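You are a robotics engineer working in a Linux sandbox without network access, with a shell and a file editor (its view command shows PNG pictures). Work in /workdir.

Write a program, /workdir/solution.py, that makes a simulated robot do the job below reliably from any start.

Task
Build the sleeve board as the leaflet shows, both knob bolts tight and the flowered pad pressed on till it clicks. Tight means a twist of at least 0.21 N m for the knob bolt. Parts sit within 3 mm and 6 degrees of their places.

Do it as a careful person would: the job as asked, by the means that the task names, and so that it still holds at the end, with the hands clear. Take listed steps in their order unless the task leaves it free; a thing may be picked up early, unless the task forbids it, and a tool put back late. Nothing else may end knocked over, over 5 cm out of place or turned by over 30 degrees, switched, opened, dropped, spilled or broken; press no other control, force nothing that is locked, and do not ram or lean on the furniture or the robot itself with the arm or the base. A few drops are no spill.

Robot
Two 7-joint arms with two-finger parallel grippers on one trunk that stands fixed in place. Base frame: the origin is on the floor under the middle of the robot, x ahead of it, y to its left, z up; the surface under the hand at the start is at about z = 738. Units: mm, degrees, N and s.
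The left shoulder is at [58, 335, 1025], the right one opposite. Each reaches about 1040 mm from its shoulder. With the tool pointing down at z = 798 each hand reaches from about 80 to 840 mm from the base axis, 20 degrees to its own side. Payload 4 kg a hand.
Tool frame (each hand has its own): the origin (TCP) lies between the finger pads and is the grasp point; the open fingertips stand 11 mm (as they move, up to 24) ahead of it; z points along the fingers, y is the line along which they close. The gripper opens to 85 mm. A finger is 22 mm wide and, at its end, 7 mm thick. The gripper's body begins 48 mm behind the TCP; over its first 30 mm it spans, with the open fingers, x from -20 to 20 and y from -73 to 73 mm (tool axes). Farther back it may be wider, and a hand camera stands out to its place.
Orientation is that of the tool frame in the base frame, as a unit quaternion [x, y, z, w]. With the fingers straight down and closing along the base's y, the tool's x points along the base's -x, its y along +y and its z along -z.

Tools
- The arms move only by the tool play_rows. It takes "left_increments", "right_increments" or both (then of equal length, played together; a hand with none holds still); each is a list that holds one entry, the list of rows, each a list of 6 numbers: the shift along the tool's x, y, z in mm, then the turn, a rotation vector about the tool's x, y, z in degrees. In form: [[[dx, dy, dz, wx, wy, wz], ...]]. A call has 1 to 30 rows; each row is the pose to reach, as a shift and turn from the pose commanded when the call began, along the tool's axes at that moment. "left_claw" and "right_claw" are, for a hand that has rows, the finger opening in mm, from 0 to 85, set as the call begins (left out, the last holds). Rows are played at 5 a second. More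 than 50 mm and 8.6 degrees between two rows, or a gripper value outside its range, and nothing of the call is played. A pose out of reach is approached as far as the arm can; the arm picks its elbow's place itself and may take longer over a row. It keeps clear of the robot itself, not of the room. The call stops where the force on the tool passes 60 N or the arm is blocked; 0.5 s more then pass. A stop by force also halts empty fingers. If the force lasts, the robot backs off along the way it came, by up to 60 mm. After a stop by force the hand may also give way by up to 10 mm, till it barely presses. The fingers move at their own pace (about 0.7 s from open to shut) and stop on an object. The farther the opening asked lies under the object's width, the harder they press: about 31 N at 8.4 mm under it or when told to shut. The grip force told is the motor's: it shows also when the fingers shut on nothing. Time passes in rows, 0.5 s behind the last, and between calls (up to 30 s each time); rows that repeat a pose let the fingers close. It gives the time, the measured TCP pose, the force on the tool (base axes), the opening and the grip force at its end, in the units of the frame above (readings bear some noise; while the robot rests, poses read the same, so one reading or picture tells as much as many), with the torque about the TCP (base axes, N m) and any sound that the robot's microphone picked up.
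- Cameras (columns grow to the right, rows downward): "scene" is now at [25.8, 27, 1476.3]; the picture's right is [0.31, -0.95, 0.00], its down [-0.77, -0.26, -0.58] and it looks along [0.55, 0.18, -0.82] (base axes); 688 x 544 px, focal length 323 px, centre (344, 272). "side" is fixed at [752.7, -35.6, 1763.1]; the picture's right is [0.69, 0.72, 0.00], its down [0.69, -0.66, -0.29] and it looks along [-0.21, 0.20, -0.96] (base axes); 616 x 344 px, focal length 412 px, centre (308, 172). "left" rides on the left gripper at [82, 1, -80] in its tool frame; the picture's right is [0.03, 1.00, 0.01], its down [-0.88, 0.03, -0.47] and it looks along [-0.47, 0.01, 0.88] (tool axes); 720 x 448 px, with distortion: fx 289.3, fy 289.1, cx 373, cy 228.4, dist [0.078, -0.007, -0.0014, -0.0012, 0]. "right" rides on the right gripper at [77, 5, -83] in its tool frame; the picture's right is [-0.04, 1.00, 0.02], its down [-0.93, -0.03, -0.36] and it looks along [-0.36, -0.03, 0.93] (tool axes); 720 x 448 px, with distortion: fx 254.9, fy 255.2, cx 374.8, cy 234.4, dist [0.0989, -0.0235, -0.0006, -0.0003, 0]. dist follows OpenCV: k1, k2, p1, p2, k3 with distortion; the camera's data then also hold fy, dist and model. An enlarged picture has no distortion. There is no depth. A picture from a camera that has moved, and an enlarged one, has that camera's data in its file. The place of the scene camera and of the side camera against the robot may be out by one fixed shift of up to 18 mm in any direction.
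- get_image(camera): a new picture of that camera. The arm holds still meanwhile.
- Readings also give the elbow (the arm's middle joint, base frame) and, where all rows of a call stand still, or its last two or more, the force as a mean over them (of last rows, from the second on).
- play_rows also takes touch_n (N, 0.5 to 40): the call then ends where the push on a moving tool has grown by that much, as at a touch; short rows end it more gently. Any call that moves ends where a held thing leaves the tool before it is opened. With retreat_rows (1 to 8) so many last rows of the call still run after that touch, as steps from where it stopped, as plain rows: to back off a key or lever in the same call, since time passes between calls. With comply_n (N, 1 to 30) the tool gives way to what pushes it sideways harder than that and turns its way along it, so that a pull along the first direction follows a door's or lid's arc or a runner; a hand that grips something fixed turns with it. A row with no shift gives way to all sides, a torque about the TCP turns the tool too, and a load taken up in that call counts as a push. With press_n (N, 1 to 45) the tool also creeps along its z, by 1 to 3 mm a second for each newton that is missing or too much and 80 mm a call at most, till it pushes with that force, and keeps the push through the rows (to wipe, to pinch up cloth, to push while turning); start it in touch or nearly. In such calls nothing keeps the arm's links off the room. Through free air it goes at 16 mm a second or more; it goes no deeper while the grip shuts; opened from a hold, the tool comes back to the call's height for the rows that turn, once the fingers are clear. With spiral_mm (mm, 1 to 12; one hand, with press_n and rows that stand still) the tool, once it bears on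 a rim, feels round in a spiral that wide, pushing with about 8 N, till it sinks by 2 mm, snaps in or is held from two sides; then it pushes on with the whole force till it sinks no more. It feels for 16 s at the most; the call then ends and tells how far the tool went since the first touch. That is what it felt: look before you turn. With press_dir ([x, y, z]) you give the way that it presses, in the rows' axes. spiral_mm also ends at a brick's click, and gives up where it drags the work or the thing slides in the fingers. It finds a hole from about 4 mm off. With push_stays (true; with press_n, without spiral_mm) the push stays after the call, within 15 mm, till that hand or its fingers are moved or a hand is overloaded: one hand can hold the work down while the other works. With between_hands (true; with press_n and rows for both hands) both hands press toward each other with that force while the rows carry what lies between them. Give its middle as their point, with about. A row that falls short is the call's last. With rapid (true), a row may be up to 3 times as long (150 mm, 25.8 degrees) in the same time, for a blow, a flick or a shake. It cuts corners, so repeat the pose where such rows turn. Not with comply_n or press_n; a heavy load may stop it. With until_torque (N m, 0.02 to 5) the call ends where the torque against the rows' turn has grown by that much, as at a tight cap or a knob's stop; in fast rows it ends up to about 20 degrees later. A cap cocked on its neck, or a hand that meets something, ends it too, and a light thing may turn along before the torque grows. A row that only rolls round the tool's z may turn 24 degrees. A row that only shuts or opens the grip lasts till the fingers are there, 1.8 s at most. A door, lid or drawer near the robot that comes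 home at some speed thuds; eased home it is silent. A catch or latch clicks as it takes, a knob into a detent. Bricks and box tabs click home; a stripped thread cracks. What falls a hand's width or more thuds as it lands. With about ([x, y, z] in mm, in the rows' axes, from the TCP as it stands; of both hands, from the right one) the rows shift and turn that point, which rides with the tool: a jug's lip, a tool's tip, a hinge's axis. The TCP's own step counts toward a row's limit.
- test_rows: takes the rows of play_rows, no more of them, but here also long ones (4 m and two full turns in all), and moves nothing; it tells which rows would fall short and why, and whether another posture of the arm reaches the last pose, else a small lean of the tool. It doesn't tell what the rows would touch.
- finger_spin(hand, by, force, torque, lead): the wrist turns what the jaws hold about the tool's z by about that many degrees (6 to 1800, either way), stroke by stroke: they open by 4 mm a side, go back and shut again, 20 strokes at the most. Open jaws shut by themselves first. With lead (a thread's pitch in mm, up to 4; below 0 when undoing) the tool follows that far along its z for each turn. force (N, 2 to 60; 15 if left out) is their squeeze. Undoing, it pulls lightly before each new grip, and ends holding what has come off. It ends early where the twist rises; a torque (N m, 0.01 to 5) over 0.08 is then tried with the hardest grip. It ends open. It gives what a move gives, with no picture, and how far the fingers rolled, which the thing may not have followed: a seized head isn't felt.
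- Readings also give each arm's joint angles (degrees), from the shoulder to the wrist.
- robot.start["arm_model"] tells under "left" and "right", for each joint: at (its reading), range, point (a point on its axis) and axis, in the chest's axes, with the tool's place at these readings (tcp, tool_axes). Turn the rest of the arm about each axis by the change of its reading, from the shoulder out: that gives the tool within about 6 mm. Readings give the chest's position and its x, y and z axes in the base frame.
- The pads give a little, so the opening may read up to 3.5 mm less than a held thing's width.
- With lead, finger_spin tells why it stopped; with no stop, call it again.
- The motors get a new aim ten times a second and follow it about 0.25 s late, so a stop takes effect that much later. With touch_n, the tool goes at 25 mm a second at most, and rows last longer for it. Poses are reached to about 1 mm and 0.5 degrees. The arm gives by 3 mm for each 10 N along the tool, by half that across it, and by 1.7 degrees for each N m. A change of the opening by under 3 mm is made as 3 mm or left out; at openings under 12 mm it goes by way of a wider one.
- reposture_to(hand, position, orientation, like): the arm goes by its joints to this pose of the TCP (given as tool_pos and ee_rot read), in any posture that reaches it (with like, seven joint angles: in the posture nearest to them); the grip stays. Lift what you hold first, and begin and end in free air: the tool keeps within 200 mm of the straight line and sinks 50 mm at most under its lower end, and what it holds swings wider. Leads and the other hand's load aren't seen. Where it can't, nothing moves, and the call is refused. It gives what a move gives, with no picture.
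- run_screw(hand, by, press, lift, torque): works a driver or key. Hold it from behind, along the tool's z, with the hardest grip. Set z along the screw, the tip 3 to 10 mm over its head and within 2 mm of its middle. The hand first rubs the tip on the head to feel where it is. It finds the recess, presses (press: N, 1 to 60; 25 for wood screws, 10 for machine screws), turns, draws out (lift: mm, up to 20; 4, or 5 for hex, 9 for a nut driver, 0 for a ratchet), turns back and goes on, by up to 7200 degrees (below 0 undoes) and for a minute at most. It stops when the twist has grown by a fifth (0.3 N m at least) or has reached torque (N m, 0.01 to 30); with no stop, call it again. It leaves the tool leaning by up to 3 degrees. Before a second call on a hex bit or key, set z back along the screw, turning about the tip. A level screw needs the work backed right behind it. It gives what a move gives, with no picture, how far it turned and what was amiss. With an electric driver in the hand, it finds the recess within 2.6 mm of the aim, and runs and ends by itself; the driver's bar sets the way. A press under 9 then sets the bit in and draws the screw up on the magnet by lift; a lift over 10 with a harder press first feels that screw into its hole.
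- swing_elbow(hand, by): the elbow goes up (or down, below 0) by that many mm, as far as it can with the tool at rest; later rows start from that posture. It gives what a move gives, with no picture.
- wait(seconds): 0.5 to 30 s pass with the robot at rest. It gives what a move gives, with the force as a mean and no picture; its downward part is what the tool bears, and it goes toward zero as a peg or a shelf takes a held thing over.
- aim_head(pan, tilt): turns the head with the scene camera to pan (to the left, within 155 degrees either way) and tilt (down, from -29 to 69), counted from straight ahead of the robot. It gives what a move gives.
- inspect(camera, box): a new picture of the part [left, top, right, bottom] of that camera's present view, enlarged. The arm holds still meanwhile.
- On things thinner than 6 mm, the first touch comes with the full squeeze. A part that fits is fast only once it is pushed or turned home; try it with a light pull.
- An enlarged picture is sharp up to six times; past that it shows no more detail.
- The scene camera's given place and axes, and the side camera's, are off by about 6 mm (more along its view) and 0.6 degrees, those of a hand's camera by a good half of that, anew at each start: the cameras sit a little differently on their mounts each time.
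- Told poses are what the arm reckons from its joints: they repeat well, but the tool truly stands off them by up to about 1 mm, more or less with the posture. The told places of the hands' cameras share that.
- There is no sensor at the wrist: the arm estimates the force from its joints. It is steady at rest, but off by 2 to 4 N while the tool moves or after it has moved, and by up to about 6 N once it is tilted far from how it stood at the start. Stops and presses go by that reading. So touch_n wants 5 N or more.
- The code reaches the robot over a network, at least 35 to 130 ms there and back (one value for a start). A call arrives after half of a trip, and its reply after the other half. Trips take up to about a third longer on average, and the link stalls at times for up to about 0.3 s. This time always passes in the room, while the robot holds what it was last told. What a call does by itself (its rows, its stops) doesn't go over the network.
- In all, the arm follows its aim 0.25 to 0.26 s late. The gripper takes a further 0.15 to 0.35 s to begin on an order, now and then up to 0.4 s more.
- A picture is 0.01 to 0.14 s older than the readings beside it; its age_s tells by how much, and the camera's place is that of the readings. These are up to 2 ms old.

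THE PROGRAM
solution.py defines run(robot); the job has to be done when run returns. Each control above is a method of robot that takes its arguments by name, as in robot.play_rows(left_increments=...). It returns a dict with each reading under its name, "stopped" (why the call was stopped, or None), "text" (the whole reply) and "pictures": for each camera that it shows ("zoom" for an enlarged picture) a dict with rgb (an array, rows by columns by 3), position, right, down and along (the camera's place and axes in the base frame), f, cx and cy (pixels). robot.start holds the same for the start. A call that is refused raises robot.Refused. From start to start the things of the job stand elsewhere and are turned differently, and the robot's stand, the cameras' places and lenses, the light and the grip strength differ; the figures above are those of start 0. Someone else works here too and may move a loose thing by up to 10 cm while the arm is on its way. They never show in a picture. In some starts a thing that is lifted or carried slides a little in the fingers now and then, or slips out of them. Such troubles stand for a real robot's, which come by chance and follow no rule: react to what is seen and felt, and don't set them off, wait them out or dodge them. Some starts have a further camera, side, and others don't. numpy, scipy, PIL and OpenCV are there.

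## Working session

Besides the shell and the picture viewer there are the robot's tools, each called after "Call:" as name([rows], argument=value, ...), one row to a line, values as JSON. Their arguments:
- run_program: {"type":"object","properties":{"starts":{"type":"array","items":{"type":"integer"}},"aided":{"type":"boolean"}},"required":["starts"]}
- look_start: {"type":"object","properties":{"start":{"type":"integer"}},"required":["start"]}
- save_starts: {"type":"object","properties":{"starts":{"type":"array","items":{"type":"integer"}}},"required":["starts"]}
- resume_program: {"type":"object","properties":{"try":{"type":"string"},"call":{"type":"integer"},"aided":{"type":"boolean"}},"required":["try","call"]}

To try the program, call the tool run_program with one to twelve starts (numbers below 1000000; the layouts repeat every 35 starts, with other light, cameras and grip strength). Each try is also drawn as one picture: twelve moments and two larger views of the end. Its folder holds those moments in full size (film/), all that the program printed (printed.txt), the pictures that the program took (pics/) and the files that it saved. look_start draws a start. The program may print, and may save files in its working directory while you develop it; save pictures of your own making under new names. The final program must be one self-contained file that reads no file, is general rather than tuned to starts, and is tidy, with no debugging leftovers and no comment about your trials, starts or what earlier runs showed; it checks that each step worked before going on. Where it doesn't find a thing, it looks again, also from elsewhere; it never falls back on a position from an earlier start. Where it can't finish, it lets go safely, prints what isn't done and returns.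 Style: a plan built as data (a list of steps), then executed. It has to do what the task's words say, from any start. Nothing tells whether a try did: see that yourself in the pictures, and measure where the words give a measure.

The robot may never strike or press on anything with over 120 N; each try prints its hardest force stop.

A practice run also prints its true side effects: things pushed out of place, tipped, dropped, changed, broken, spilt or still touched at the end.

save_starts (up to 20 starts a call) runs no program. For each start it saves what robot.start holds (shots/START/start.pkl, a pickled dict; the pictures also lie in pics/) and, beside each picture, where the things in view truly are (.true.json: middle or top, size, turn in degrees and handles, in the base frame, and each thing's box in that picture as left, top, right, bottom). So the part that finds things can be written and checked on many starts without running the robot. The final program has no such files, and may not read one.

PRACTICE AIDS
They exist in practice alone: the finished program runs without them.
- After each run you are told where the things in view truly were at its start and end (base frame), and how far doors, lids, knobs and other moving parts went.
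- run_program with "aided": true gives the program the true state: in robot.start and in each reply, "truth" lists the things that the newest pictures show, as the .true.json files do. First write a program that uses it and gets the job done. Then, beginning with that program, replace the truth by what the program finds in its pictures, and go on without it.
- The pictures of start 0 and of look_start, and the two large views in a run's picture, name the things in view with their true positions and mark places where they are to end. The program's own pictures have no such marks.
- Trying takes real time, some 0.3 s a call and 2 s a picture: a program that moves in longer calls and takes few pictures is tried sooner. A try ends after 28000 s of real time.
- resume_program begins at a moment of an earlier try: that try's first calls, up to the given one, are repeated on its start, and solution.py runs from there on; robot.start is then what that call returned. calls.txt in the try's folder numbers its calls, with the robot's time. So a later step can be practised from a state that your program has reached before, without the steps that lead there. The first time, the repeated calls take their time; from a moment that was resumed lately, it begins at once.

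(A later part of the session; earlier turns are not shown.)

```bash
cd /workdir && cat src/80_handling.py src/90_job.py
```

```text
# ---------------------------------------------------------------- taking, setting down, pushing

TOUCH = 6.0   # N


def lower(arm, goal):
    """Goes to the goal slowly; True if something was touched before it."""
    free = arm.force[2]
    for _ in range(3):     # the force reading wanders, so a stop with no load behind it does not count
        if not arm.line_to(goal, 4.5, touch_n=TOUCH):
            return False
        if arm.force[2] > free + 4:
            break
    return True


def pick(bench, thing, goals, makeshift=False):
    """Takes the thing up with a grasp that suits one of the goals; None if a close look leaves none."""
    hover = None
    for _ in range(4):
        transfer = best_transfer(bench, thing, goals, makeshift)
        if not transfer:
            return None
        arm, grasp = transfer.arm, transfer.grasp
        rise = max(bench.level + 95 - grasp.tool[2, 3], 40)
        if hover is not None and apart(arm.tool, shifted(grasp.tool, Z * rise)) < 70:
            break
        hover = arm.within_reach(shifted(grasp.tool, Z * rise))
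        bench.rest(bench.rig.other(arm))
        bench.travel(arm, hover, max(transfer.opening, 60))
        examine(bench, thing)
    else:
        raise Trouble(f"the {thing.kind} does not keep still")
    arm.line_to(shifted(grasp.tool, Z * 30), opening=transfer.opening, touch_n=2 * TOUCH)
    if lower(arm, shifted(grasp.tool, Z * 2)):
        raise Trouble(f"the fingers met something on their way to the {thing.kind}")
    arm.centre_on(grasp.tool, 0.5)
    if bench.hand_room(arm, grasp.tool, grasp.width, [thing]) < 0.5:     # a thin thing: feel for the ground
        push(arm, 5, 3)
    arm.set_fingers(0)
    if not -4.5 < arm.opening - grasp.width < 3:
        raise Trouble(f"the fingers missed the {thing.kind}")
    arm.held, arm.taken_at, arm.grip = thing, arm.tool, inverse(arm.tool) @ grasp.tool @ grasp.grip
    arm.grip[1] = grasp.grip[1]
    arm.grip[:3, :3] = Rotation.from_matrix(arm.grip[:3, :3]).as_matrix()
    arm.play([arm.within_reach(shifted(arm.tool, Z * z)) for z in (2, 5, 10, 18, 28, 40)])
    return transfer


def let_go(arm):
    arm.held = None
    if arm.read("gripper_force") > 5:
        arm.set_fingers(arm.opening + 14)
    arm.rise(40)


def set_down(bench, arm, tool):
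    bench.travel(arm, arm.within_reach(shifted(tool, Z * 35)))
    lower(arm, tool)
    let_go(arm)


def push(arm, depth, force, home=np.inf):
    """Pushes straight down till the tool has sunk by `depth` or bears `force`, then eases off.

    Beyond `home`, it is enough that the force rises steeply.
    The arm bends sideways under the load; each step is aimed so as to make up for that.
    Returns how far the tool got.
    """
    start, rest, free = arm.tool[:3, 3], arm.force, 0
    for _ in range(70):
        sunk, load = start[2] - arm.tool[2, 3], arm.force - rest
        if sunk > home:
            force = min(force, load[2] + 18)
        if sunk > depth - 0.5 or load[2] > force:
            break
        free = (free + 1) * (load[2] < 2.5)
        drift = (start - arm.tool[:3, 3]) * (1, 1, 0)
        ahead = -Z * min(1.5 if free < 7 else 4, depth - sunk) if free else -arm.give() @ Z * 4.5
        held_back = norm(load[:2]) > 4 and drift @ load < 0
        if arm.play([shifted(arm.tool, ahead + (0 if held_back else 0.7) * drift)] * 2):
            break
    sunk = max(sunk, start[2] - arm.tool[2, 3])
    arm.shift(arm.give() @ Z * max(arm.force[2] - rest[2] - 2, 0))
    return sunk


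def fingertips_on(bench, arm, thing, local, opening=0, sink=0.01, pitches=(0, 15, -15, 30, -30), onward=(0, 0, 0)):
    """The cost and the tool pose with which a hand best brings its fingertips to a point of a thing."""
    angles = list(itertools.product(heading(arm.tool[:3, 0]) + np.arange(0, 360, 15), pitches))
    tools = np.array([pinch(thing.point(local), yaw, pitch, 0, sink, opening) for yaw, pitch in angles])
    costs = np.maximum(arm.strain(pose(p=Z * 10) @ tools), arm.strain(pose(p=onward) @ tools))
    costs += [abs(pitch) / 20 + apart(tool, arm.tool) / 2000 for (_, pitch), tool in zip(angles, tools)]
    for i in costs.argsort()[:np.isfinite(costs).sum()]:
        if all(bench.hand_room(arm, tool, opening, [thing]) > 2 for tool in (tools[i], shifted(tools[i], onward))):
            return costs[i], tools[i]
    return np.inf, None


def point_at(bench, thing, local, onward=(0, 0, 0)):
    """Brings shut fingers just over a point of a thing; returns the arm and the tool's pose at the touch."""
    cost, tool, arm = min(((*fingertips_on(bench, arm, thing, local, onward=onward), arm) for arm in bench.rig.arms),
                          key=lambda choice: choice[0])
    if np.isinf(cost):
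        raise Trouble(f"no hand reaches the {thing.kind} to press on it")
    bench.rest(bench.rig.other(arm))
    bench.travel(arm, arm.within_reach(shifted(tool, Z * 25)))
    arm.set_fingers(0)
    if lower(arm, shifted(tool, Z * 3)):
        arm.shift(Z * 5)
    arm.centre_on(shifted(tool, Z * (arm.tool[2, 3] - tool[2, 3])), 0.7)
    return arm, tool


def drag(bench, thing, local, by):
    """Draws a flat thing over the table with the fingertips on a point of its top."""
    arm = point_at(bench, thing, local, by)[0]
    push(arm, 10, 4)
    arm.shift(-arm.give() @ Z * 7)
    arm.shift(by, 4)
    arm.rise(30)
    thing.pose = shifted(thing.pose, by)
    search(thing, views_of(bench, some_points(thing), 40), 24, 18, bench.things)


def press(bench, part, local, home, force):
    """Presses a point of a part down to the height `home`; returns how far above that it stayed."""
    arm, tool = point_at(bench, part, local)
    way = arm.tool[2, 3] - tool[2, 3] + part.point(local)[2] - home
    sunk = push(arm, way + 6, force, way)
    arm.rise(22 + sunk)
    return way - sunk


# ---------------------------------------------------------------- fitting the parts

@dataclass(frozen=True)
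class Seat:
    """A part's place along the work, and the heights of its origin on its way in."""
    kind: str
    x: float
    mouth: float        # it first meets the work
    caught: float       # it has found its way in
    release: float      # from here on it may be let go
    home: float


LOWER_DOWELS = [Seat("dowel", x, 18, 15.8, 12, 4) for x in DOWEL_HOLES]
RISER = Seat("riser", 0, 44, 35, 20, 18)
UPPER_DOWELS = [Seat("dowel", x, 78, 75.5, 71, 51.5) for x in DOWEL_HOLES]
BOARD = Seat("board", 0, 92, 87, 80, 78)
WASHERS = [Seat("washer", x, 98, 103, 97, 94) for x in BOLT_HOLES]
BOLTS = [Seat("bolt", x, 97, 55, 18, 7) for x in BOLT_HOLES]
PAD = Seat("pad", 0, 102, 100, 98, 94)
SEATS = [*LOWER_DOWELS, RISER, *UPPER_DOWELS, BOARD, *WASHERS, *BOLTS, PAD]

SETTING_FORCE = {"dowel": 18, "riser": 16, "board": 16, "washer": 5, "bolt": 9, "pad": 12}     # N
PRESSING = {"dowel": ((0, 0, DOWEL_H), 50), "riser": ((77.5, 0, RISER_H), 30), "board": ((90, 0, BOARD_H), 45)}
DRAGGING = {"board": (133, 0, BOARD_H), "pad": (200, 0, PAD_H)}
AIMS = [np.zeros(3), *(0.9 * towards(angle) for angle in (90, 210, 330))]     # off the seat, push by push
TIGHT = 0.4     # N m


def goals_for(bench, seat):
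    goal = bench.on_work(seat.x, seat.release)
    return lambda thing_pose: spun(goal, thing_pose) if SHAPES[seat.kind].is_round else [goal]


def effort(bench, thing, seat):
    transfer = best_transfer(bench, thing, goals_for(bench, seat))
    return transfer.cost if transfer else np.inf


def lay_aside(bench, thing, limit=np.inf):
    """Sets out to move the thing to where it is fitted with less effort than `limit`; False if it cannot be."""
    seat = next(seat for seat in SEATS if seat.kind == thing.kind and seat not in bench.seated)
    goals = stopover(bench, thing, goals_for(bench, seat), limit)
    transfer = goals and pick(bench, thing, goals, makeshift=True)
    if transfer:
        set_down(bench, transfer.arm, transfer.goal @ inverse(transfer.arm.grip))
    return bool(goals)


def draw_clear(bench, thing):
    """Draws a flat part that is hemmed in to where it has more room; False if it cannot be."""
    def room(by):
        points = thing.point(thing.shape.cloud[::3]) + by
        return min(bench.room(points, but=[thing], table=False), bench.inland(points).min())

    if thing.kind not in DRAGGING:
        return False
    moves = [length * towards(angle) for length in (45, 70) for angle in range(0, 360, 20)]
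    moves = [by for by in moves if all(room(by * share) > min(room(0) - 1, 8) for share in (0.2, 0.4, 0.7))]
    by = max(moves, key=lambda by: room(by) - 0.1 * norm(by), default=0)
    if room(by) < room(0) + 10:
        return False
    drag(bench, thing, DRAGGING[thing.kind], by)
    return True


def in_the_way(bench, thing, seat):
    """The small parts that rest on the thing or stand where it is to go."""
    lifted = [(thing.at(shifted(thing.pose, Z * z)), -0.5) for z in range(6, 50, 10)]
    lowered = [(thing.at(bench.on_work(seat.x, seat.home + z)), 5) for z in range(0, 50, 10)]
    return [other for other in bench.loose(*CYLINDERS) if other is not thing and any(
        ghost.distance(other.point(other.shape.cloud)).min() < margin for ghost, margin in lifted + lowered)]


def fetch(bench, seat):
    """Takes up the handiest part for a seat, after clearing its way and moving it to hand."""
    def rank(thing):
        on_work = bench.plank.distance(some_points(thing)).min() < 5
        return min(effort(bench, thing, seat), 6) + 4 * len(in_the_way(bench, thing, seat)) - 3 * on_work

    if not bench.loose(seat.kind):
        raise Trouble(f"no {seat.kind} is to be seen")
    for _ in range(8):
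        thing = min(bench.loose(seat.kind), key=rank)
        if any(lay_aside(bench, other) for other in in_the_way(bench, thing, seat)):
            continue
        cost = effort(bench, thing, seat)
        if cost > 2.6 and lay_aside(bench, thing, cost - 1):
            continue
        if np.isinf(cost) and not draw_clear(bench, thing):
            break
        transfer = pick(bench, thing, goals_for(bench, seat))
        if transfer:
            return transfer
    raise Trouble(f"no hand can take the {seat.kind} as it lies")


def try_entering(bench, arm, seat, widening):
    """Lines the held part up over its seat and feels for the way in; True if it has found it."""
    def tool_at(z, off):
        target = shifted(bench.on_work(seat.x, z), off)
        return (spun(target, part.pose)[0] if part.shape.is_round else target) @ inverse(arm.grip)

    def height():
        return (part.pose[2, 3] - bench.level) / bench.scale

    part, force, off = arm.held, SETTING_FORCE[seat.kind], np.zeros(3)
    middle = np.mean({"riser": DOWEL_HOLES, "board": DOWEL_HOLES, "pad": STUDS}.get(seat.kind, 0))
    for gap in (8, 2.5):
        measure_grip(bench, arm, bench.on_work(seat.x + middle, seat.mouth)[:3, 3])
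        if seat in BOLTS:     # its tip goes into the washer and draws that over the hole
            off = (bench.seated[WASHERS[BOLTS.index(seat)]].pose - bench.on_work(seat.x, 0))[:3, 3] * (1, 1, 0)
        lower(arm, tool_at(seat.mouth + gap, off))
    point = apply(arm.grip, X * middle)
    if seat in BOLTS:
        arm.centre_on(tool_at(height(), off), point=point)
        depth = height() - seat.mouth + 2
        if push(arm, depth, force) < depth - 0.5:
            arm.back_off(0.7)
    for aim in AIMS:
        arm.centre_on(tool_at(height(), widening * aim), point=point)
        start = height()
        if start - push(arm, (start - seat.release + 2) * bench.scale, force) / bench.scale < seat.caught:
            return True
        arm.back_off(0.7)
    arm.rise(seat.mouth + 10 - height(), 4)
    return False


def bring(bench, seat):
    """Fetches a part and sets it into its seat, where it is not there yet, and sees that it stays."""
    if seat not in bench.seated:
        transfer = fetch(bench, seat)
        arm, part = transfer.arm, transfer.arm.held
        above = shifted(transfer.goal, Z * (seat.mouth - seat.release + 22)) @ inverse(arm.grip)
        bench.travel(arm, arm.within_reach(above))
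        watch_from_aside(bench, bench.rig.other(arm), part.centre * (1, 1, 0) + Z * (part.pose[2, 3] - 15))
        bench.rig.sounds.clear()
        try:
            if not any(try_entering(bench, arm, seat, widening) for widening in (1, -1.3, 1.8, -2.2)):
                raise Trouble(f"the {seat.kind} does not go in")
        except Trouble:
            if arm.held:     # one that slipped out just here may well have dropped into its seat
                raise
        let_go(arm)
        bench.seated[seat] = part
    confirm_seated(bench, seat)


def press_down(bench, seat, local, force):
    """Presses a seated part towards home; returns how far above that it stayed, by touch."""
    return press(bench, bench.seated[seat], local, bench.on_work(0, seat.home + local[2])[2, 3], force)


def mark_home(bench, seat):
    part = bench.seated[seat]
    T = bench.on_work(seat.x, 0) if part.shape.is_round else part.pose
    part.pose = flat(*T[:2, 3], bench.level + seat.home * bench.scale, heading(T[:3, 0]))


def press_in(bench, seat):
    bring(bench, seat)
    if not -4 < press_down(bench, seat, *PRESSING[seat.kind]) < 1.2:
        raise Trouble(f"the {seat.kind} has not gone home")
    mark_home(bench, seat)


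def snap_on(bench, seat):
    """Presses the pad on over each stud; it has to click and to lie flat."""
    def clicked():
        return any(word in sound for sound in bench.rig.sounds for word in ("snap", "click"))

    bring(bench, seat)
    gaps = [press_down(bench, seat, (x, 0, PAD_H), 30 if clicked() else 48) for x in (np.mean(STUDS), *STUDS)]
    if not clicked() or max(gaps[1:]) > 1.5:
        raise Trouble("the pad has not clicked on")
    mark_home(bench, seat)


# ---------------------------------------------------------------- tightening the bolts

def steadying(bench, arm, board):
    """The cost and the pose for a hand to hold the board's free end, clear of the hand on the knobs."""
    angles = list(itertools.product((225, 250, 305), (0, 180), spread(45, 15)))
    tools = np.array([board.pose @ pinch(np.array([x, 0, 8]) * board.scale, yaw, pitch, 0, 10, 48)
                      for x, yaw, pitch in angles])
    best = np.inf, None
    for tool, strain in zip(tools, arm.strain(pose(p=Z * 20) @ tools)):
        points = apply(tool, arm.outside(70)[0])
        leeway = min(norm((points - board.point((x, 0, 0)))[:, :2]).min() for x in BOLT_HOLES)
        cost = strain + max(0, 175 - leeway) / 40 + angle_between(tool[:3, 2], -Z) / 200
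        if leeway > 130 and cost < best[0] and bench.hand_room(arm, tool, 70, [board]) > 8:
            best = cost, tool
    return best


def hold_work(bench):
    """Grips the board with one hand, so that the work cannot turn along; returns the other hand."""
    def cost(arm):
        knobs = max(fingertips_on(bench, bench.rig.other(arm), bench.seated[seat], KNOB, 29, 5, [0])[0] for seat in BOLTS)
        return knobs + steadying(bench, arm, board)[0] - 3 * arm.side * board.pose[1, 0]

    board = bench.seated[BOARD]
    helper = min(bench.rig.arms, key=cost)
    if np.isinf(cost(helper)):
        raise Trouble("the hands do not reach the knobs and the board")
    bench.rest(bench.rig.other(helper))
    grip = inverse(board.pose) @ steadying(bench, helper, board)[1]
    bench.travel(helper, helper.within_reach(shifted(board.pose @ grip, Z * 40)), 70)
    follow_work(bench, views_of(bench, some_points(board), 20))
    if lower(helper, board.pose @ grip):
        raise Trouble("the fingers met something on their way to the board")
    helper.centre_on(board.pose @ grip, 0.5)
    helper.set_fingers(0)
    if helper.opening < 30:
        raise Trouble("the fingers missed the board")
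    return bench.rig.other(helper)


def screw_down(bench, arm, seat):
    """Turns a knob till the twist has reached TIGHT and the knob is seen to bear on its washer."""
    def on_knob():
        tool = fingertips_on(bench, arm, bolt, KNOB, 29, 5, [0])[1]
        if tool is None:
            raise Trouble("the hand does not reach the knob")
        return tool

    def spin(by, torque):
        return bench.rig.call("finger_spin", hand=arm.name, by=by, force=25, torque=torque, lead=1.0)["stopped"] or ""

    bolt, tight = bench.seated[seat], False
    for _ in range(9):
        bench.travel(arm, arm.within_reach(shifted(on_knob(), Z * 30)), 50)
        measure_seated(bench, seat)
        if tight and bolt.pose[2, 3] < bench.on_work(0, seat.home + 1.5)[2, 3]:
            return
        tool = on_knob()
        if lower(arm, tool):
            raise Trouble("the fingers met something on their way to the knob")
        arm.centre_on(tool)
        tight = "torque asked" in spin(1800, TIGHT)
        if tight:
            spin(60, 1.25 * TIGHT)
        arm.rise(30)
    raise Trouble("the bolt does not get tight")


def tighten(bench, *seats):
    arm = hold_work(bench)
    for seat in seats:
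        screw_down(bench, arm, seat)
    let_go(bench.rig.other(arm))


# ---------------------------------------------------------------- the plan

def clear_hands(bench):
    """Puts back what is held, lets go of the work and takes both hands to the sides."""
    for arm in bench.rig.arms:
        if not arm.held and apart(arm.tool, arm.watch) > 10:
            let_go(arm)
    for arm in sorted(bench.rig.arms, key=lambda arm: bool(arm.held)):
        if arm.held:
            set_down(bench, arm, arm.taken_at)
        bench.rest(arm)


def recover(bench):
    """After a mishap: frees the hands and sees anew where everything is."""
    clear_hands(bench)
    if bench.plank:
        survey(bench)
    for seat, part in list(bench.seated.items()):
        uncovered = bench.room(part.point([Z * (part.shape.high[2] + 1)]), but=[part]) > 0
        if seat.kind in ("dowel", "washer") and uncovered:
            confirm_seated(bench, seat)


@dataclass(eq=False)
class Step:
    text: str
    action: callable
    seats: tuple = ()


PLAN = [
    Step("measure the table and the cameras", get_bearings),
    Step("find the parts", survey),
    Step("press the first dowel into the plank", press_in, (LOWER_DOWELS[0],)),
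    Step("press the second dowel into the plank", press_in, (LOWER_DOWELS[1],)),
    Step("set the riser on the dowels", press_in, (RISER,)),
    Step("press the first dowel into the riser", press_in, (UPPER_DOWELS[0],)),
    Step("press the second dowel into the riser", press_in, (UPPER_DOWELS[1],)),
    Step("set the board on the dowels", press_in, (BOARD,)),
    Step("lay the first washer on its hole", bring, (WASHERS[0],)),
    Step("lay the second washer on its hole", bring, (WASHERS[1],)),
    Step("put the first knob bolt in", bring, (BOLTS[0],)),
    Step("put the second knob bolt in", bring, (BOLTS[1],)),
    Step("tighten both knob bolts", tighten, tuple(BOLTS)),
    Step("press the pad on till it clicks", snap_on, (PAD,)),
    Step("take the hands clear", clear_hands),
]
TRIES = 7       # for each step
MISHAPS = (Trouble, ArithmeticError, LookupError, RuntimeError, ValueError, cv2.error)


def execute(bench, plan):
    """Carries the steps out in their order; returns those that are not done."""
    done, failures, upset = set(), dict.fromkeys(plan, 0), False
    while True:
        done = {step for step in done if all(seat in bench.seated for seat in step.seats)}
        pending = [step for step in plan if step not in done]
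        if not pending or failures[pending[0]] >= TRIES:
            return pending
        step = pending[0]
        try:
            if upset:
                recover(bench)
            upset = False
            step.action(bench, *step.seats)
            done.add(step)
        except MISHAPS as mishap:
            print(f"{step.text}: {mishap}")
            failures[step] += 1
            upset = True


def run(robot):
    bench = Bench(Rig(robot))
    pending = execute(bench, PLAN)
    if pending:
        try:
            clear_hands(bench)
            pending = pending[:-1]
        except MISHAPS as mishap:
            print(f"{PLAN[-1].text}: {mishap}")
    print("Not done: " + "; ".join(step.text for step in pending) if pending else "The sleeve board is built.")
```

```bash
cd /workdir && cat src/30_fit.py src/50_bench.py
```

```text
# ---------------------------------------------------------------- fitting models to pictures

TABLE_GUESS = 738.0   # its height, before it is measured
EDGE = 0.02   # change of log colour per pixel from which an edge counts fully
OPPONENTS = np.array([[1 / 3, 1 / 3, 1 / 3], [1, 0, -1], [-0.5, 1, -0.5]])   # brightness, redness, greenness


def told_pose(picture):
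    u, _, vt = np.linalg.svd(np.c_[picture["right"], picture["down"], picture["along"]])
    return pose(u @ vt, picture["position"])


def sample(image, pixels):
    """The image at pixels (..., 2), interpolated; zero outside."""
    count = pixels.size // 2
    grid = np.resize(pixels.astype(np.float32), (count // 512 + 1, 512, 2))
    found = cv2.remap(image, grid, None, cv2.INTER_LINEAR).reshape(grid.size // 2, -1)
    return found[:count].reshape(*pixels.shape[:-1], found.shape[1])


def along_loop(loop, step, most):
    """Evenly spaced points on a closed line, and its directions there."""
    sides = np.roll(loop, -1, axis=0) - loop
    run = np.r_[0, np.cumsum(norm(sides))]
    count = int(np.clip(run[-1] / step, 10, most))
    along = (np.arange(count) + 0.5) * run[-1] / count
    side = np.searchsorted(run, along) - 1
    return np.array([loop[side] + unit(sides[side]) * (along - run[side])[:, None], unit(sides[side])])


class View:
    """A picture without distortion, and the pose of its camera, good to about `slack` mm."""

    def __init__(self, picture, correction, slack, hands):
        self.rgb, self.f = picture["rgb"], picture["f"]
        self.middle = np.array([picture["cx"], picture["cy"]]) - 0.5
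        self.size = np.array(self.rgb.shape[1::-1])
        self.told = told_pose(picture)
        self.pose = self.told @ correction
        self.slack, self.hands, self.table_colour = slack, hands, None
        smooth = cv2.GaussianBlur(self.rgb.astype(np.float32), (0, 0), 1.0)
        self.colour = cv2.transform(np.log(smooth + 25), OPPONENTS)
        noise = np.median(np.abs(np.diff(self.colour[::7, :, 0])))
        if noise > 0.0025:
            self.colour = cv2.GaussianBlur(self.colour, (0, 0), min(np.sqrt(noise / 0.002 - 1), 1.2))
        xx = yy = xy = 0
        for channel in range(3):
            dx, dy = (cv2.Sobel(self.colour[..., channel], cv2.CV_32F, *order, scale=1 / 8) for order in ((1, 0), (0, 1)))
            xx, yy, xy = xx + dx * dx, yy + dy * dy, xy + dx * dy
        self.directions = np.dstack([xx - yy, 2 * xy]) / (xx + yy + EDGE ** 2)[..., None]
        self.grain = float(np.clip(3.5 * np.percentile(norm(self.directions[::7, ::7]), 40), 0.06, 0.25))

    @property
    def eye(self):
        return self.pose[:3, 3]

    def learn_table_colour(self, spots, others=()):
        """Takes the most common colour at these spots for that of the table."""
        spots = spots[self.shows(spots, others)]
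        if len(spots) < 10:
            raise Trouble("the table is not in view")
        colours = sample(self.colour, self.project(spots[::len(spots) // 600 + 1]))
        alike = norm((colours[:, None] - colours) * (0.5, 1, 1)) < 0.05
        self.table_colour = colours[alike[alike.sum(1).argmax()]].mean(0)

    def project(self, points):
        local = (points - self.eye) @ self.pose[:3, :3]
        return local[..., :2] / np.maximum(local[..., 2:], 5) * self.f + self.middle

    def pixel_size(self, point):
        return max((point - self.eye) @ self.pose[:3, 2], 60) / self.f

    def shows(self, points, others=()):
        """Which points lie in the picture with no hand or other thing in front of them."""
        pixels = self.project(points)
        shown = np.all((pixels > 4) & (pixels < self.size - 5), axis=1)
        for thing in (*self.hands, *others):
            if shown.any():
                shown[shown] = ~thing.hides(self.eye, points[shown], -0.6 if thing.kind == "hand" else 0.7)
        return shown

    def contour(self, thing, others=(), spacing=4, most=300):
        """Points on the thing's visible edges, and the edges' directions there."""
        loops = [thing.point(ring) for ring in thing.shape.rings]
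        for solid in thing.shape.solids:
            if solid.drawn:
                corners = thing.point(solid.corners)
                hull = cv2.convexHull(self.project(corners).astype(np.float32), returnPoints=False)
                loops.append(corners[hull[:, 0]])
        step = spacing * self.pixel_size(thing.centre)
        points, tangents = np.hstack([along_loop(loop, step, most) for loop in loops])
        shown = self.shows(points, [thing, *(other for other in others if other is not thing)])
        return points[shown], tangents[shown]

    def normals(self, points, tangents):
        along = unit(self.project(points + 0.1 * tangents) - self.project(points))
        return np.stack([along[..., 1], -along[..., 0]], axis=-1)

    def agreement(self, points, tangents, blur):
        """From -1 to 1 for each point: whether the picture has an edge there that runs its way."""
        field, pixels = self.directions, self.project(points)
        if blur > 1:
            low = np.clip(pixels.reshape(-1, 2).min(0) - 3 * blur, 0, self.size - 9).astype(int)
            high = np.clip(pixels.reshape(-1, 2).max(0) + 3 * blur, low + 9, self.size).astype(int)
            field = cv2.GaussianBlur(field[low[1]:high[1], low[0]:high[0]], (0, 0), blur)
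            field, pixels = field * np.float32(np.hypot(1, blur / 2.5)), pixels - low
        nx, ny = np.moveaxis(self.normals(points, tangents), -1, 0)
        seen = sample(field, pixels)
        return np.clip(seen[..., 0] * (nx * nx - ny * ny) + seen[..., 1] * 2 * nx * ny, -1, 1)

    def discount(self, thing, others):
        """Takes the edges of a known thing out of further searches."""
        for pixel in self.project(self.contour(thing, others, 1.5, 900)[0]).round().astype(int):
            cv2.circle(self.directions, pixel.tolist(), 3, (0, 0), -1)

    def nearest_edges(self, points, tangents, reach):
        """Searches across the contour: the normals, the edges' offsets in pixels, and their weights."""
        pixels, normals = self.project(points), self.normals(points, tangents)
        steps = np.arange(-np.ceil(reach) - 1, np.ceil(reach) + 1.1, 0.5)
        line = np.clip(pixels[:, None] + normals[:, None] * steps[:, None], 0, self.size - 1)
        profile = sample(self.colour, line)
        slope = norm(profile[:, 2:] - profile[:, :-2])
        before, here, after = slope[:, :-2], slope[:, 1:-1], slope[:, 2:]
        steps = steps[2:-2]
        merit = (here >= before) * (here >= after) * np.sqrt(here) * np.exp(-0.7 * (steps / reach) ** 2)
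        best = np.arange(len(points)), merit.argmax(1)
        bend = np.minimum(before[best] - 2 * here[best] + after[best], -1e-9)
        offsets = steps[best[1]] + np.clip(0.25 * (before[best] - after[best]) / bend, -0.5, 0.5)
        return normals, offsets, (merit[best] > 0) * np.clip(1.4 * here[best] / EDGE - 0.25, 0, 1)


def match(thing, views, others=()):
    """The share of the thing's visible contour that the pictures bear out."""
    found = []
    for view in views:
        points, tangents = view.contour(thing, others, most=70)
        if len(points):
            near = max(1.2, 0.35 / view.pixel_size(thing.centre))
            offsets = view.nearest_edges(points, tangents, 2 * near)[1]
            found.extend((np.abs(offsets) < near) & (view.agreement(points, tangents, 0) > view.grain))
    return float(np.mean(found)) if len(found) > 12 else 0.0


def best_pose(thing, views, poses, tolerance, others=()):
    """Sets the thing to that of several nearby poses whose edges agree best with the pictures."""
    poses = np.array(poses)
    moves = poses @ inverse(thing.pose)
    scores = []
    for view in views:
        points, tangents = view.contour(thing, others, 8, 70)
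        if len(points) > 5:
            turns = moves[:, :3, :3].transpose(0, 2, 1)
            blur = 0.6 * tolerance / view.pixel_size(thing.centre)
            scores.append(view.agreement(points @ turns + moves[:, None, :3, 3], tangents @ turns, blur).mean(1))
    if not scores:
        return 0.0
    scores = np.mean(scores, axis=0)
    thing.pose = poses[scores.argmax()]
    return float(scores.max())


def search(thing, views, reach, turn, others=(), axes=np.eye(3), pivot=None):
    """A search over shifts along the first two `axes` and turns about the third, coarse to fine."""
    a, b, c = axes
    while True:
        step = reach / 4
        turn_step = max(np.degrees(step / thing.shape.radius), turn / 6)
        about = thing.centre if pivot is None else pivot
        turns = [turned(thing.pose, c * angle, about) for angle in spread(turn, turn_step)]
        poses = [shifted(T, a * i + b * j) for T in turns for i in spread(reach, step) for j in spread(reach, step)]
        score = best_pose(thing, views, poses, step, others)
        if step < 0.7:
            return score
        reach, turn = 1.5 * step, min(turn, 1.5 * turn_step)


@dataclass
class Body:
    """Things that move as one in a fit, and how freely: along and about `axes`, round `pivot`."""
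    things: list
    shift: tuple
    turn: tuple
    axes: np.ndarray = None
    pivot: np.ndarray = None


def fit(bodies, views, others=(), reaches=(1.5, 1.0, 0.6, 0.4, 0.3), scale=0.0, mount=(0.0, 0.0), slack=1.0):
    """Moves the bodies till their contours lie on the pictures' edges.

    Each view may move by `slack` times its own. `scale` frees the size of the things, `mount` the seat
    (mm, degrees) of the one camera that took all the views. `reaches` is how far edges are
    sought in each round.
    """
    freedom = np.concatenate([np.r_[body.shift, np.radians(body.turn)] for body in bodies]
                             + [slack * view.slack * np.repeat((1, 0.001), 3) for view in views]
                             + [[mount[0]] * 3, [np.radians(mount[1])] * 3, [scale]])
    first_view = 6 * len(bodies)
    others = list({*others, *(thing for body in bodies for thing in body.things)})
    axes = [np.eye(3) if body.axes is None else body.axes for body in bodies]
    total = np.zeros(len(freedom))
    for reach in reaches:
        pivots = [body.things[0].centre if body.pivot is None else body.pivot for body in bodies]
        rows, misses, trust, widths = [], [], [], []
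        for (v, view), (b, body) in itertools.product(enumerate(views), enumerate(bodies)):
            for thing in body.things:
                points, tangents = view.contour(thing, others)
                if not len(points):
                    continue
                pixels = max(reach / view.pixel_size(points.mean(0)), 1.5 + reach)
                normals, offsets, weights = view.nearest_edges(points, tangents, pixels)
                local = apply(inverse(view.pose), points)
                slant = (normals * local[:, :2]).sum(1) / local[:, 2]
                in_camera = np.c_[normals, -slant] * view.f / local[:, 2:]
                pull, lever = in_camera @ view.pose[:3, :3].T, points - pivots[b]
                row = np.zeros((len(points), len(freedom)))
                row[:, 6 * b:6 * b + 6] = np.c_[pull @ axes[b], np.cross(lever, pull) @ axes[b]]
                row[:, -7:] = np.c_[-in_camera, -np.cross(local, in_camera), (pull * lever).sum(1)]
                row[:, first_view + 6 * v:first_view + 6 * v + 6] = row[:, -7:-1]
                rows.append(row * freedom)
                misses.append(offsets)
                trust.append(weights)
                widths.append(np.full(len(points), 0.45 * pixels))
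        if not rows:
            return
        rows, misses, trust, widths = map(np.concatenate, (rows, misses, trust, widths))
        step = np.zeros(len(freedom))
        for leniency in (2.0, 1.4, 1.0, 1.0):
            weights = trust / (1 + ((misses - rows @ step) / (leniency * widths)) ** 2) ** 2
            step = np.linalg.solve(rows.T @ (rows * weights[:, None]) + np.eye(len(step)),
                                   rows.T @ (weights * misses) - total)
        total += step
        step = step * freedom
        for b, body in enumerate(bodies):
            shift, turn = axes[b] @ step[6 * b:6 * b + 3], axes[b] @ np.degrees(step[6 * b + 3:6 * b + 6])
            for thing in body.things:
                growth = step[-1] * (thing.pose[:3, 3] - pivots[b])
                thing.pose = shifted(turned(thing.pose, turn, pivots[b]), shift + growth)
                thing.scale *= 1 + step[-1]
        for v, view in enumerate(views):
            move = step[first_view + 6 * v:first_view + 6 * v + 6] + step[-7:-1]
            view.pose = view.pose @ pose(rot(np.degrees(move[3:])), move[:3])


def register(thing, view, reach, others):
    """A copy of the thing, shifted and sized so that it matches one view."""
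    copies = [Thing(thing.kind, thing.shape, shifted(thing.pose, (thing.pose[:3, 3] - thing.centre) * growth * (1, 1, 0)),
                    thing.scale * (1 + growth)) for growth in spread(0.09, 0.03)]
    copy = max(copies, key=lambda copy: search(copy, [view], reach, 3, others))
    fit([Body([copy], (5, 5, 0), (0.4, 0.4, 2))], [view], others, (4, 2.5, 1.5, 1, 0.5), scale=0.03, slack=0)
    return copy


# ---------------------------------------------------------------- what is where, and ways between

class Bench:
    """The table and the things on it, as far as they are known."""

    def __init__(self, rig):
        self.rig = rig
        self.level, self.scale = TABLE_GUESS, 0.96     # first guesses; both are measured
        self.edges = None                        # of the table top, as lines
        self.things = []
        self.plank = None
        self.seated = {}                         # the parts that sit on the plank, by their seats
        self.mistaken = []                       # places where a thing was believed to be, and was not

    @property
    def built(self):
        return [self.plank, *self.seated.values()] if self.plank else []

    def loose(self, *kinds):
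        return [thing for thing in self.things if thing.kind in kinds and thing not in self.built]

    def besides(self, *things):
        return [other for other in self.things if other not in things]

    @property
    def deck(self):
        """The uppermost of the parts that carry others."""
        return [part for part in self.built if part.kind in ("plank", "riser", "board")][-1]

    def on_work(self, x, z):
        """A pose on the middle line of the work, at a nominal height over the table."""
        return flat(*self.deck.point(X * x)[:2], self.level + z * self.scale, heading(self.deck.pose[:3, 0]))

    def move_work(self, part, to):
        """Takes note that the work has moved as a whole, this part of it to that pose."""
        move = to @ inverse(part.pose)
        for member in self.built:
            member.pose = move @ member.pose

    def inland(self, points):
        """How far each point is from the table's edge, negative beyond it."""
        return -(points[..., :2] @ self.edges[:, :2].T + self.edges[:, 2]).max(-1)

    def room(self, points, margins=0.0, but=(), table=True):
        """The least distance of the points from the table and from the things, up to 60 mm."""
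        margins = np.broadcast_to(margins, len(points))
        least = min(60.0, (points[:, 2] - self.level - margins).min()) if table else 60.0
        for thing in self.things:
            near = norm(points - thing.centre) < thing.shape.radius + least + margins
            if thing not in but and near.any():
                least = min(least, (thing.distance(points[near]) - margins[near]).min())
        return least

    def hand_room(self, arm, tool, opening, but=()):
        points, margins = arm.outside(opening)
        return self.room(apply(tool, points), margins, but)

    def room_on_way(self, arm, tool, opening, other_arm):
        room = self.hand_room(arm, tool, opening, [arm.held])
        room = min(room, other_arm.distance(apply(tool, arm.outside(opening)[0][::7])).min())
        if arm.held:
            room = min(room, self.room(arm.held.at(tool @ arm.grip).point(arm.held.shape.cloud[::3]), but=[arm.held]))
        return room

    def ways(self, arm, goal):
        """Ways to the goal, the low ones first: straight, then up, across and down."""
        start = arm.tool
        stride, turn = (24, 6) if arm.held else (42, 8)
        spans = norm(arm.to_wrist(np.array([start, goal])))
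        for nearer, long_way, height in itertools.product((0, 130), (False, True), (0, 110, 150, 200, 260, 340)):
            stops = [start, *(shifted(T, Z * max(self.level + height - T[2, 3], 0) - X * nearer * (T[0, 3] > 480))
                              for T in (start, goal)), goal]
            way = [T for i in range(3) for T in between(stops[i], stops[i + 1], stride, turn, long_way and i == 1)]
            way = [arm.within_reach(T, max(715, *spans), min(340, *spans)) for T in way]
            yield [T for a, b in zip([start, *way], way) for T in between(a, b, 46, 8.3)]

    def way_to(self, arm, goal, opening):
        """The first way that has ample room away from its ends, else the roomiest that is free."""
        other_arm, ends = self.rig.other(arm).body(), np.array([arm.tool[:3, 3], goal[:3, 3]])
        at_ends = min(25, *(self.room_on_way(arm, T, opening, other_arm) - 2 for T in (arm.tool, goal)))
        best, least_lack = None, np.inf
        for way in self.ways(arm, goal):
            rooms = np.array([self.room_on_way(arm, T, opening, other_arm) for T in way])
            ample = [min(25 if arm.held else 45, at_ends + 0.15 * norm(ends - T[:3, 3]).min()) for T in way]
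            lack = (ample - rooms).max()
            if lack < least_lack - 2 and rooms.min() > min(at_ends, 8) and arm.follow(way, arm.joints) is not None:
                best, least_lack = way, lack
            if least_lack < 2:
                break
        return best

    def travel(self, arm, goal, opening=None):
        widest = max(arm.opening, opening or 0)
        way = self.way_to(arm, goal, widest)
        if not way:
            self.rest(arm, anew=True)
            way = self.way_to(arm, goal, widest)
        if not way:
            raise Trouble(f"the {arm.name} arm finds no free way")
        if arm.play(way, opening):
            raise Trouble(f"the {arm.name} arm was stopped on its way")

    def rest(self, arm, anew=False):
        """Takes the hand to the side, from where its camera overlooks the table."""
        if apart(arm.tool, arm.watch) > 10:
            way = self.way_to(arm, arm.watch, arm.opening)
            if way:
                arm.play(way)
            else:
                arm.rise(max(arm.watch[2, 3] - arm.tool[2, 3], 0), 25)
        if apart(arm.tool, arm.watch) > 30 or np.abs(arm.joints - arm.watch_joints).max() > (8 if anew else 25):
            arm.reposture(arm.watch, arm.watch_joints)
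```

```bash
cd /workdir && cat dev/raised.py dev/mock.py dev/drop.py dev/res.py dev/mk.sh; ls -d */ | head -30; ls runs 2>/dev/null | tail -30
```

```text
from mock import *
import time
b,vs,d=bench_at(sys.argv[1]); kind=sys.argv[2]
spots = raster(20, b.level)
for view in vs: view.learn_table_colour(spots[b.inland(spots) > 10], b.things)
f=m.match
def g(t,v,o=()):
    r=f(t,v,o)
    if t.kind==kind: print(t.centre.round(),round(heading(t.pose[:3,0])),round(t.tilt),'%.2f'%r,[round(f(t,[x],o),2) for x in vs])
    return r
m.match=g
for k in LARGE:
    if k in lacking(b): find_flat(b,k,vs)
b.things=[t for t in b.things if t.kind!=kind]; t0=time.time(); print('raised')
find_raised(b,kind,vs); print(time.time()-t0)
t=b.loose(kind)[0]
cv2.imwrite('/tmp/o.png',crops(b,t,vs,450))
import sys,os; sys.path.insert(0,'/workdir/dev')
from off import *
import json
m=use(globals())
class Mock(Fake):
    def __init__(s,n):
        Fake.__init__(s,n); s.st={k:v for k,v in s.start.items() if k!='pictures'}; s.st.update(stopped=None,text=''); s.rig=Rig(Fake(n)); s.rig.state=s.st
    def cam(s,c): return s.rig.head if c=='scene' else getattr(s.rig,c).camera
    def get_image(s,camera,box=None):
        c=s.cam(camera); T=c.pose; k=c.size[0]/(box[2]-box[0]) if box else 1; o=box[:2] if box else (0,0)
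        return {**s.st,'pictures':{'zoom' if box else camera:dict(rgb=np.full((int(c.size[1]),int(c.size[0]),3),99,np.uint8),position=T[:3,3],right=T[:3,0],down=T[:3,1],along=T[:3,2],f=c.f*k,cx=(c.middle[0]-o[0])*k,cy=(c.middle[1]-o[1])*k)}}
    inspect=get_image
    def put(s,a,T,q):
        s.st={**s.st,a.name+'_tool_pos':T[:3,3],a.name+'_ee_rot':Rotation.from_matrix(T[:3,:3]).as_quat(),a.name+'_joint angles':a.joints if q is None else q,a.name+'_elbow':a.shoulder+a.to_wrist(T)*.55+Z*200}; s.rig.state=s.st
    def play_rows(s,**k):
        json.dumps(k)
        for a in s.rig.arms:
            if a.name+'_increments' in k:
                Ts=[a.tool@pose(rot(r[3:]),r[:3]) for r in k[a.name+'_increments'][0]]; s.put(a,Ts[-1],a.follow(Ts,a.joints))
                c=k.get(a.name+'_claw')
                if c is not None:
                    f=sys._getframe()
                    while f and c==0:
                        if f.f_code.co_name=='pick': c=f.f_locals['grasp'].width
                        if f.f_code.co_name=='hold_work': c=48
                        f=f.f_back
                    s.st[a.name+'_opening']=c; s.st[a.name+'_gripper_force']=30*(k[a.name+'_claw']==0)
        return {**s.st,'heard':'snap'}
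    def reposture_to(s,hand,position,orientation,like): s.put(getattr(s.rig,hand),pose(Rotation.from_quat(orientation).as_matrix(),position),like); return s.st
    def finger_spin(s,**k): return {**s.st,'stopped':'torque asked'}

exec(open('/workdir/dev/restore.py').read(),m.__dict__)
def bench_at(path):
    """path: state*.pkl, v*.pkl or t*.pkl"""
    path=sorted(glob.glob('/workdir/runs/'+path))[0]; d=pickle.load(open(path,'rb')); vs=[]
    if isinstance(d,tuple): vs=[unpack(m,x,inverse(told_pose(x))@x['pose']) for x in d[0]]; d=d[1]
    sp=os.path.dirname(path)+'/start.pkl'; n=int(path.split('start')[1].split('/')[0].split('_')[0])%35
    r=Mock(sp if os.path.exists(sp) else n); b=Bench(Rig(r))
    if 'rig' in d: r.st={**r.st,**d['rig']}; b.rig.state=r.rig.state=r.st
    m.restore(b,d); return b,vs,d
def crops(b,t,vs,size=360,pts=None,pad=20):
    ims=[]
    for v in vs:
        p=v.project(t.point(t.shape.cloud) if pts is None else pts); lo,hi=p.min(0),p.max(0); k=size/(max(hi-lo)+pad); o=size/2-k*(lo+hi)/2
        im=cv2.warpAffine(np.ascontiguousarray(v.rgb[...,::-1]),np.c_[np.eye(2)*k,o],(size,size))
        for u in {t,*b.built}:
            for x,y in v.project(v.contour(u,b.things)[0])*k+o: cv2.circle(im,(int(round(x)),int(round(y))),1,(0,255,0) if u is t else (0,200,255),-1)
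        ims.append(im)
    return np.hstack(ims)

def drop_test(robot,seat,fracs):
    b=start(robot)
    for frac in fracs:
        t=fetch(b,seat); arm=t.arm
        above=shifted(t.goal, Z * (seat.mouth - seat.release + 22)) @ inverse(arm.grip)
        way=b.way_to(arm,arm.within_reach(above),arm.opening)
        k=min(range(len(way)),key=lambda i:abs(norm((way[i]-above)[:2,3])-frac))
        arm.play(way[:k+1]); P('dropping',show(arm.held)); arm.held=None; arm.set_fingers(85)
        recover(b)
    print(execute(b,[s for s in PLAN if s.seats==(seat,)]))
"""usage: res.py RUN/statefile body.py -> builds solution.py with the state embedded"""
import sys,pickle,base64,os,glob
d=pickle.load(open(sorted(glob.glob('/workdir/runs/'+sys.argv[1]))[0],'rb'))
if isinstance(d,tuple): d=d[1]
open('/tmp/st.py','w').write("\nimport base64\nST=pickle.loads(base64.b64decode(%r))\ndef start(robot):\n    b=Bench(Rig(robot)); restore(b,ST); return b\n"%base64.b64encode(pickle.dumps(d)))
os.system('/workdir/dev/mk.sh dev/truth.py dev/trace.py dev/restore.py /tmp/st.py '+sys.argv[2])
#!/bin/sh
# usage: mk.sh extra files...
cd /workdir; cat src/*.py "$@" > solution.py; python3 -c "import ast;ast.parse(open('solution.py').read())"
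dev/
pics/
runs/
shots/
src/
start0/
021_start20
021_start21
021_start3
021_start4
021_start7
022_start105
022_start106
022_start114
022_start123
023_start105
023_start106
024_start105
025_start105
025_start106
025_start107
025_start114
026_start108
026_start109
026_start112
026_start119
026_start122
026_start125
027_start109
028_start110
028_start131
028_start134
028_start136
028_start154
028_start157
029_start136
```

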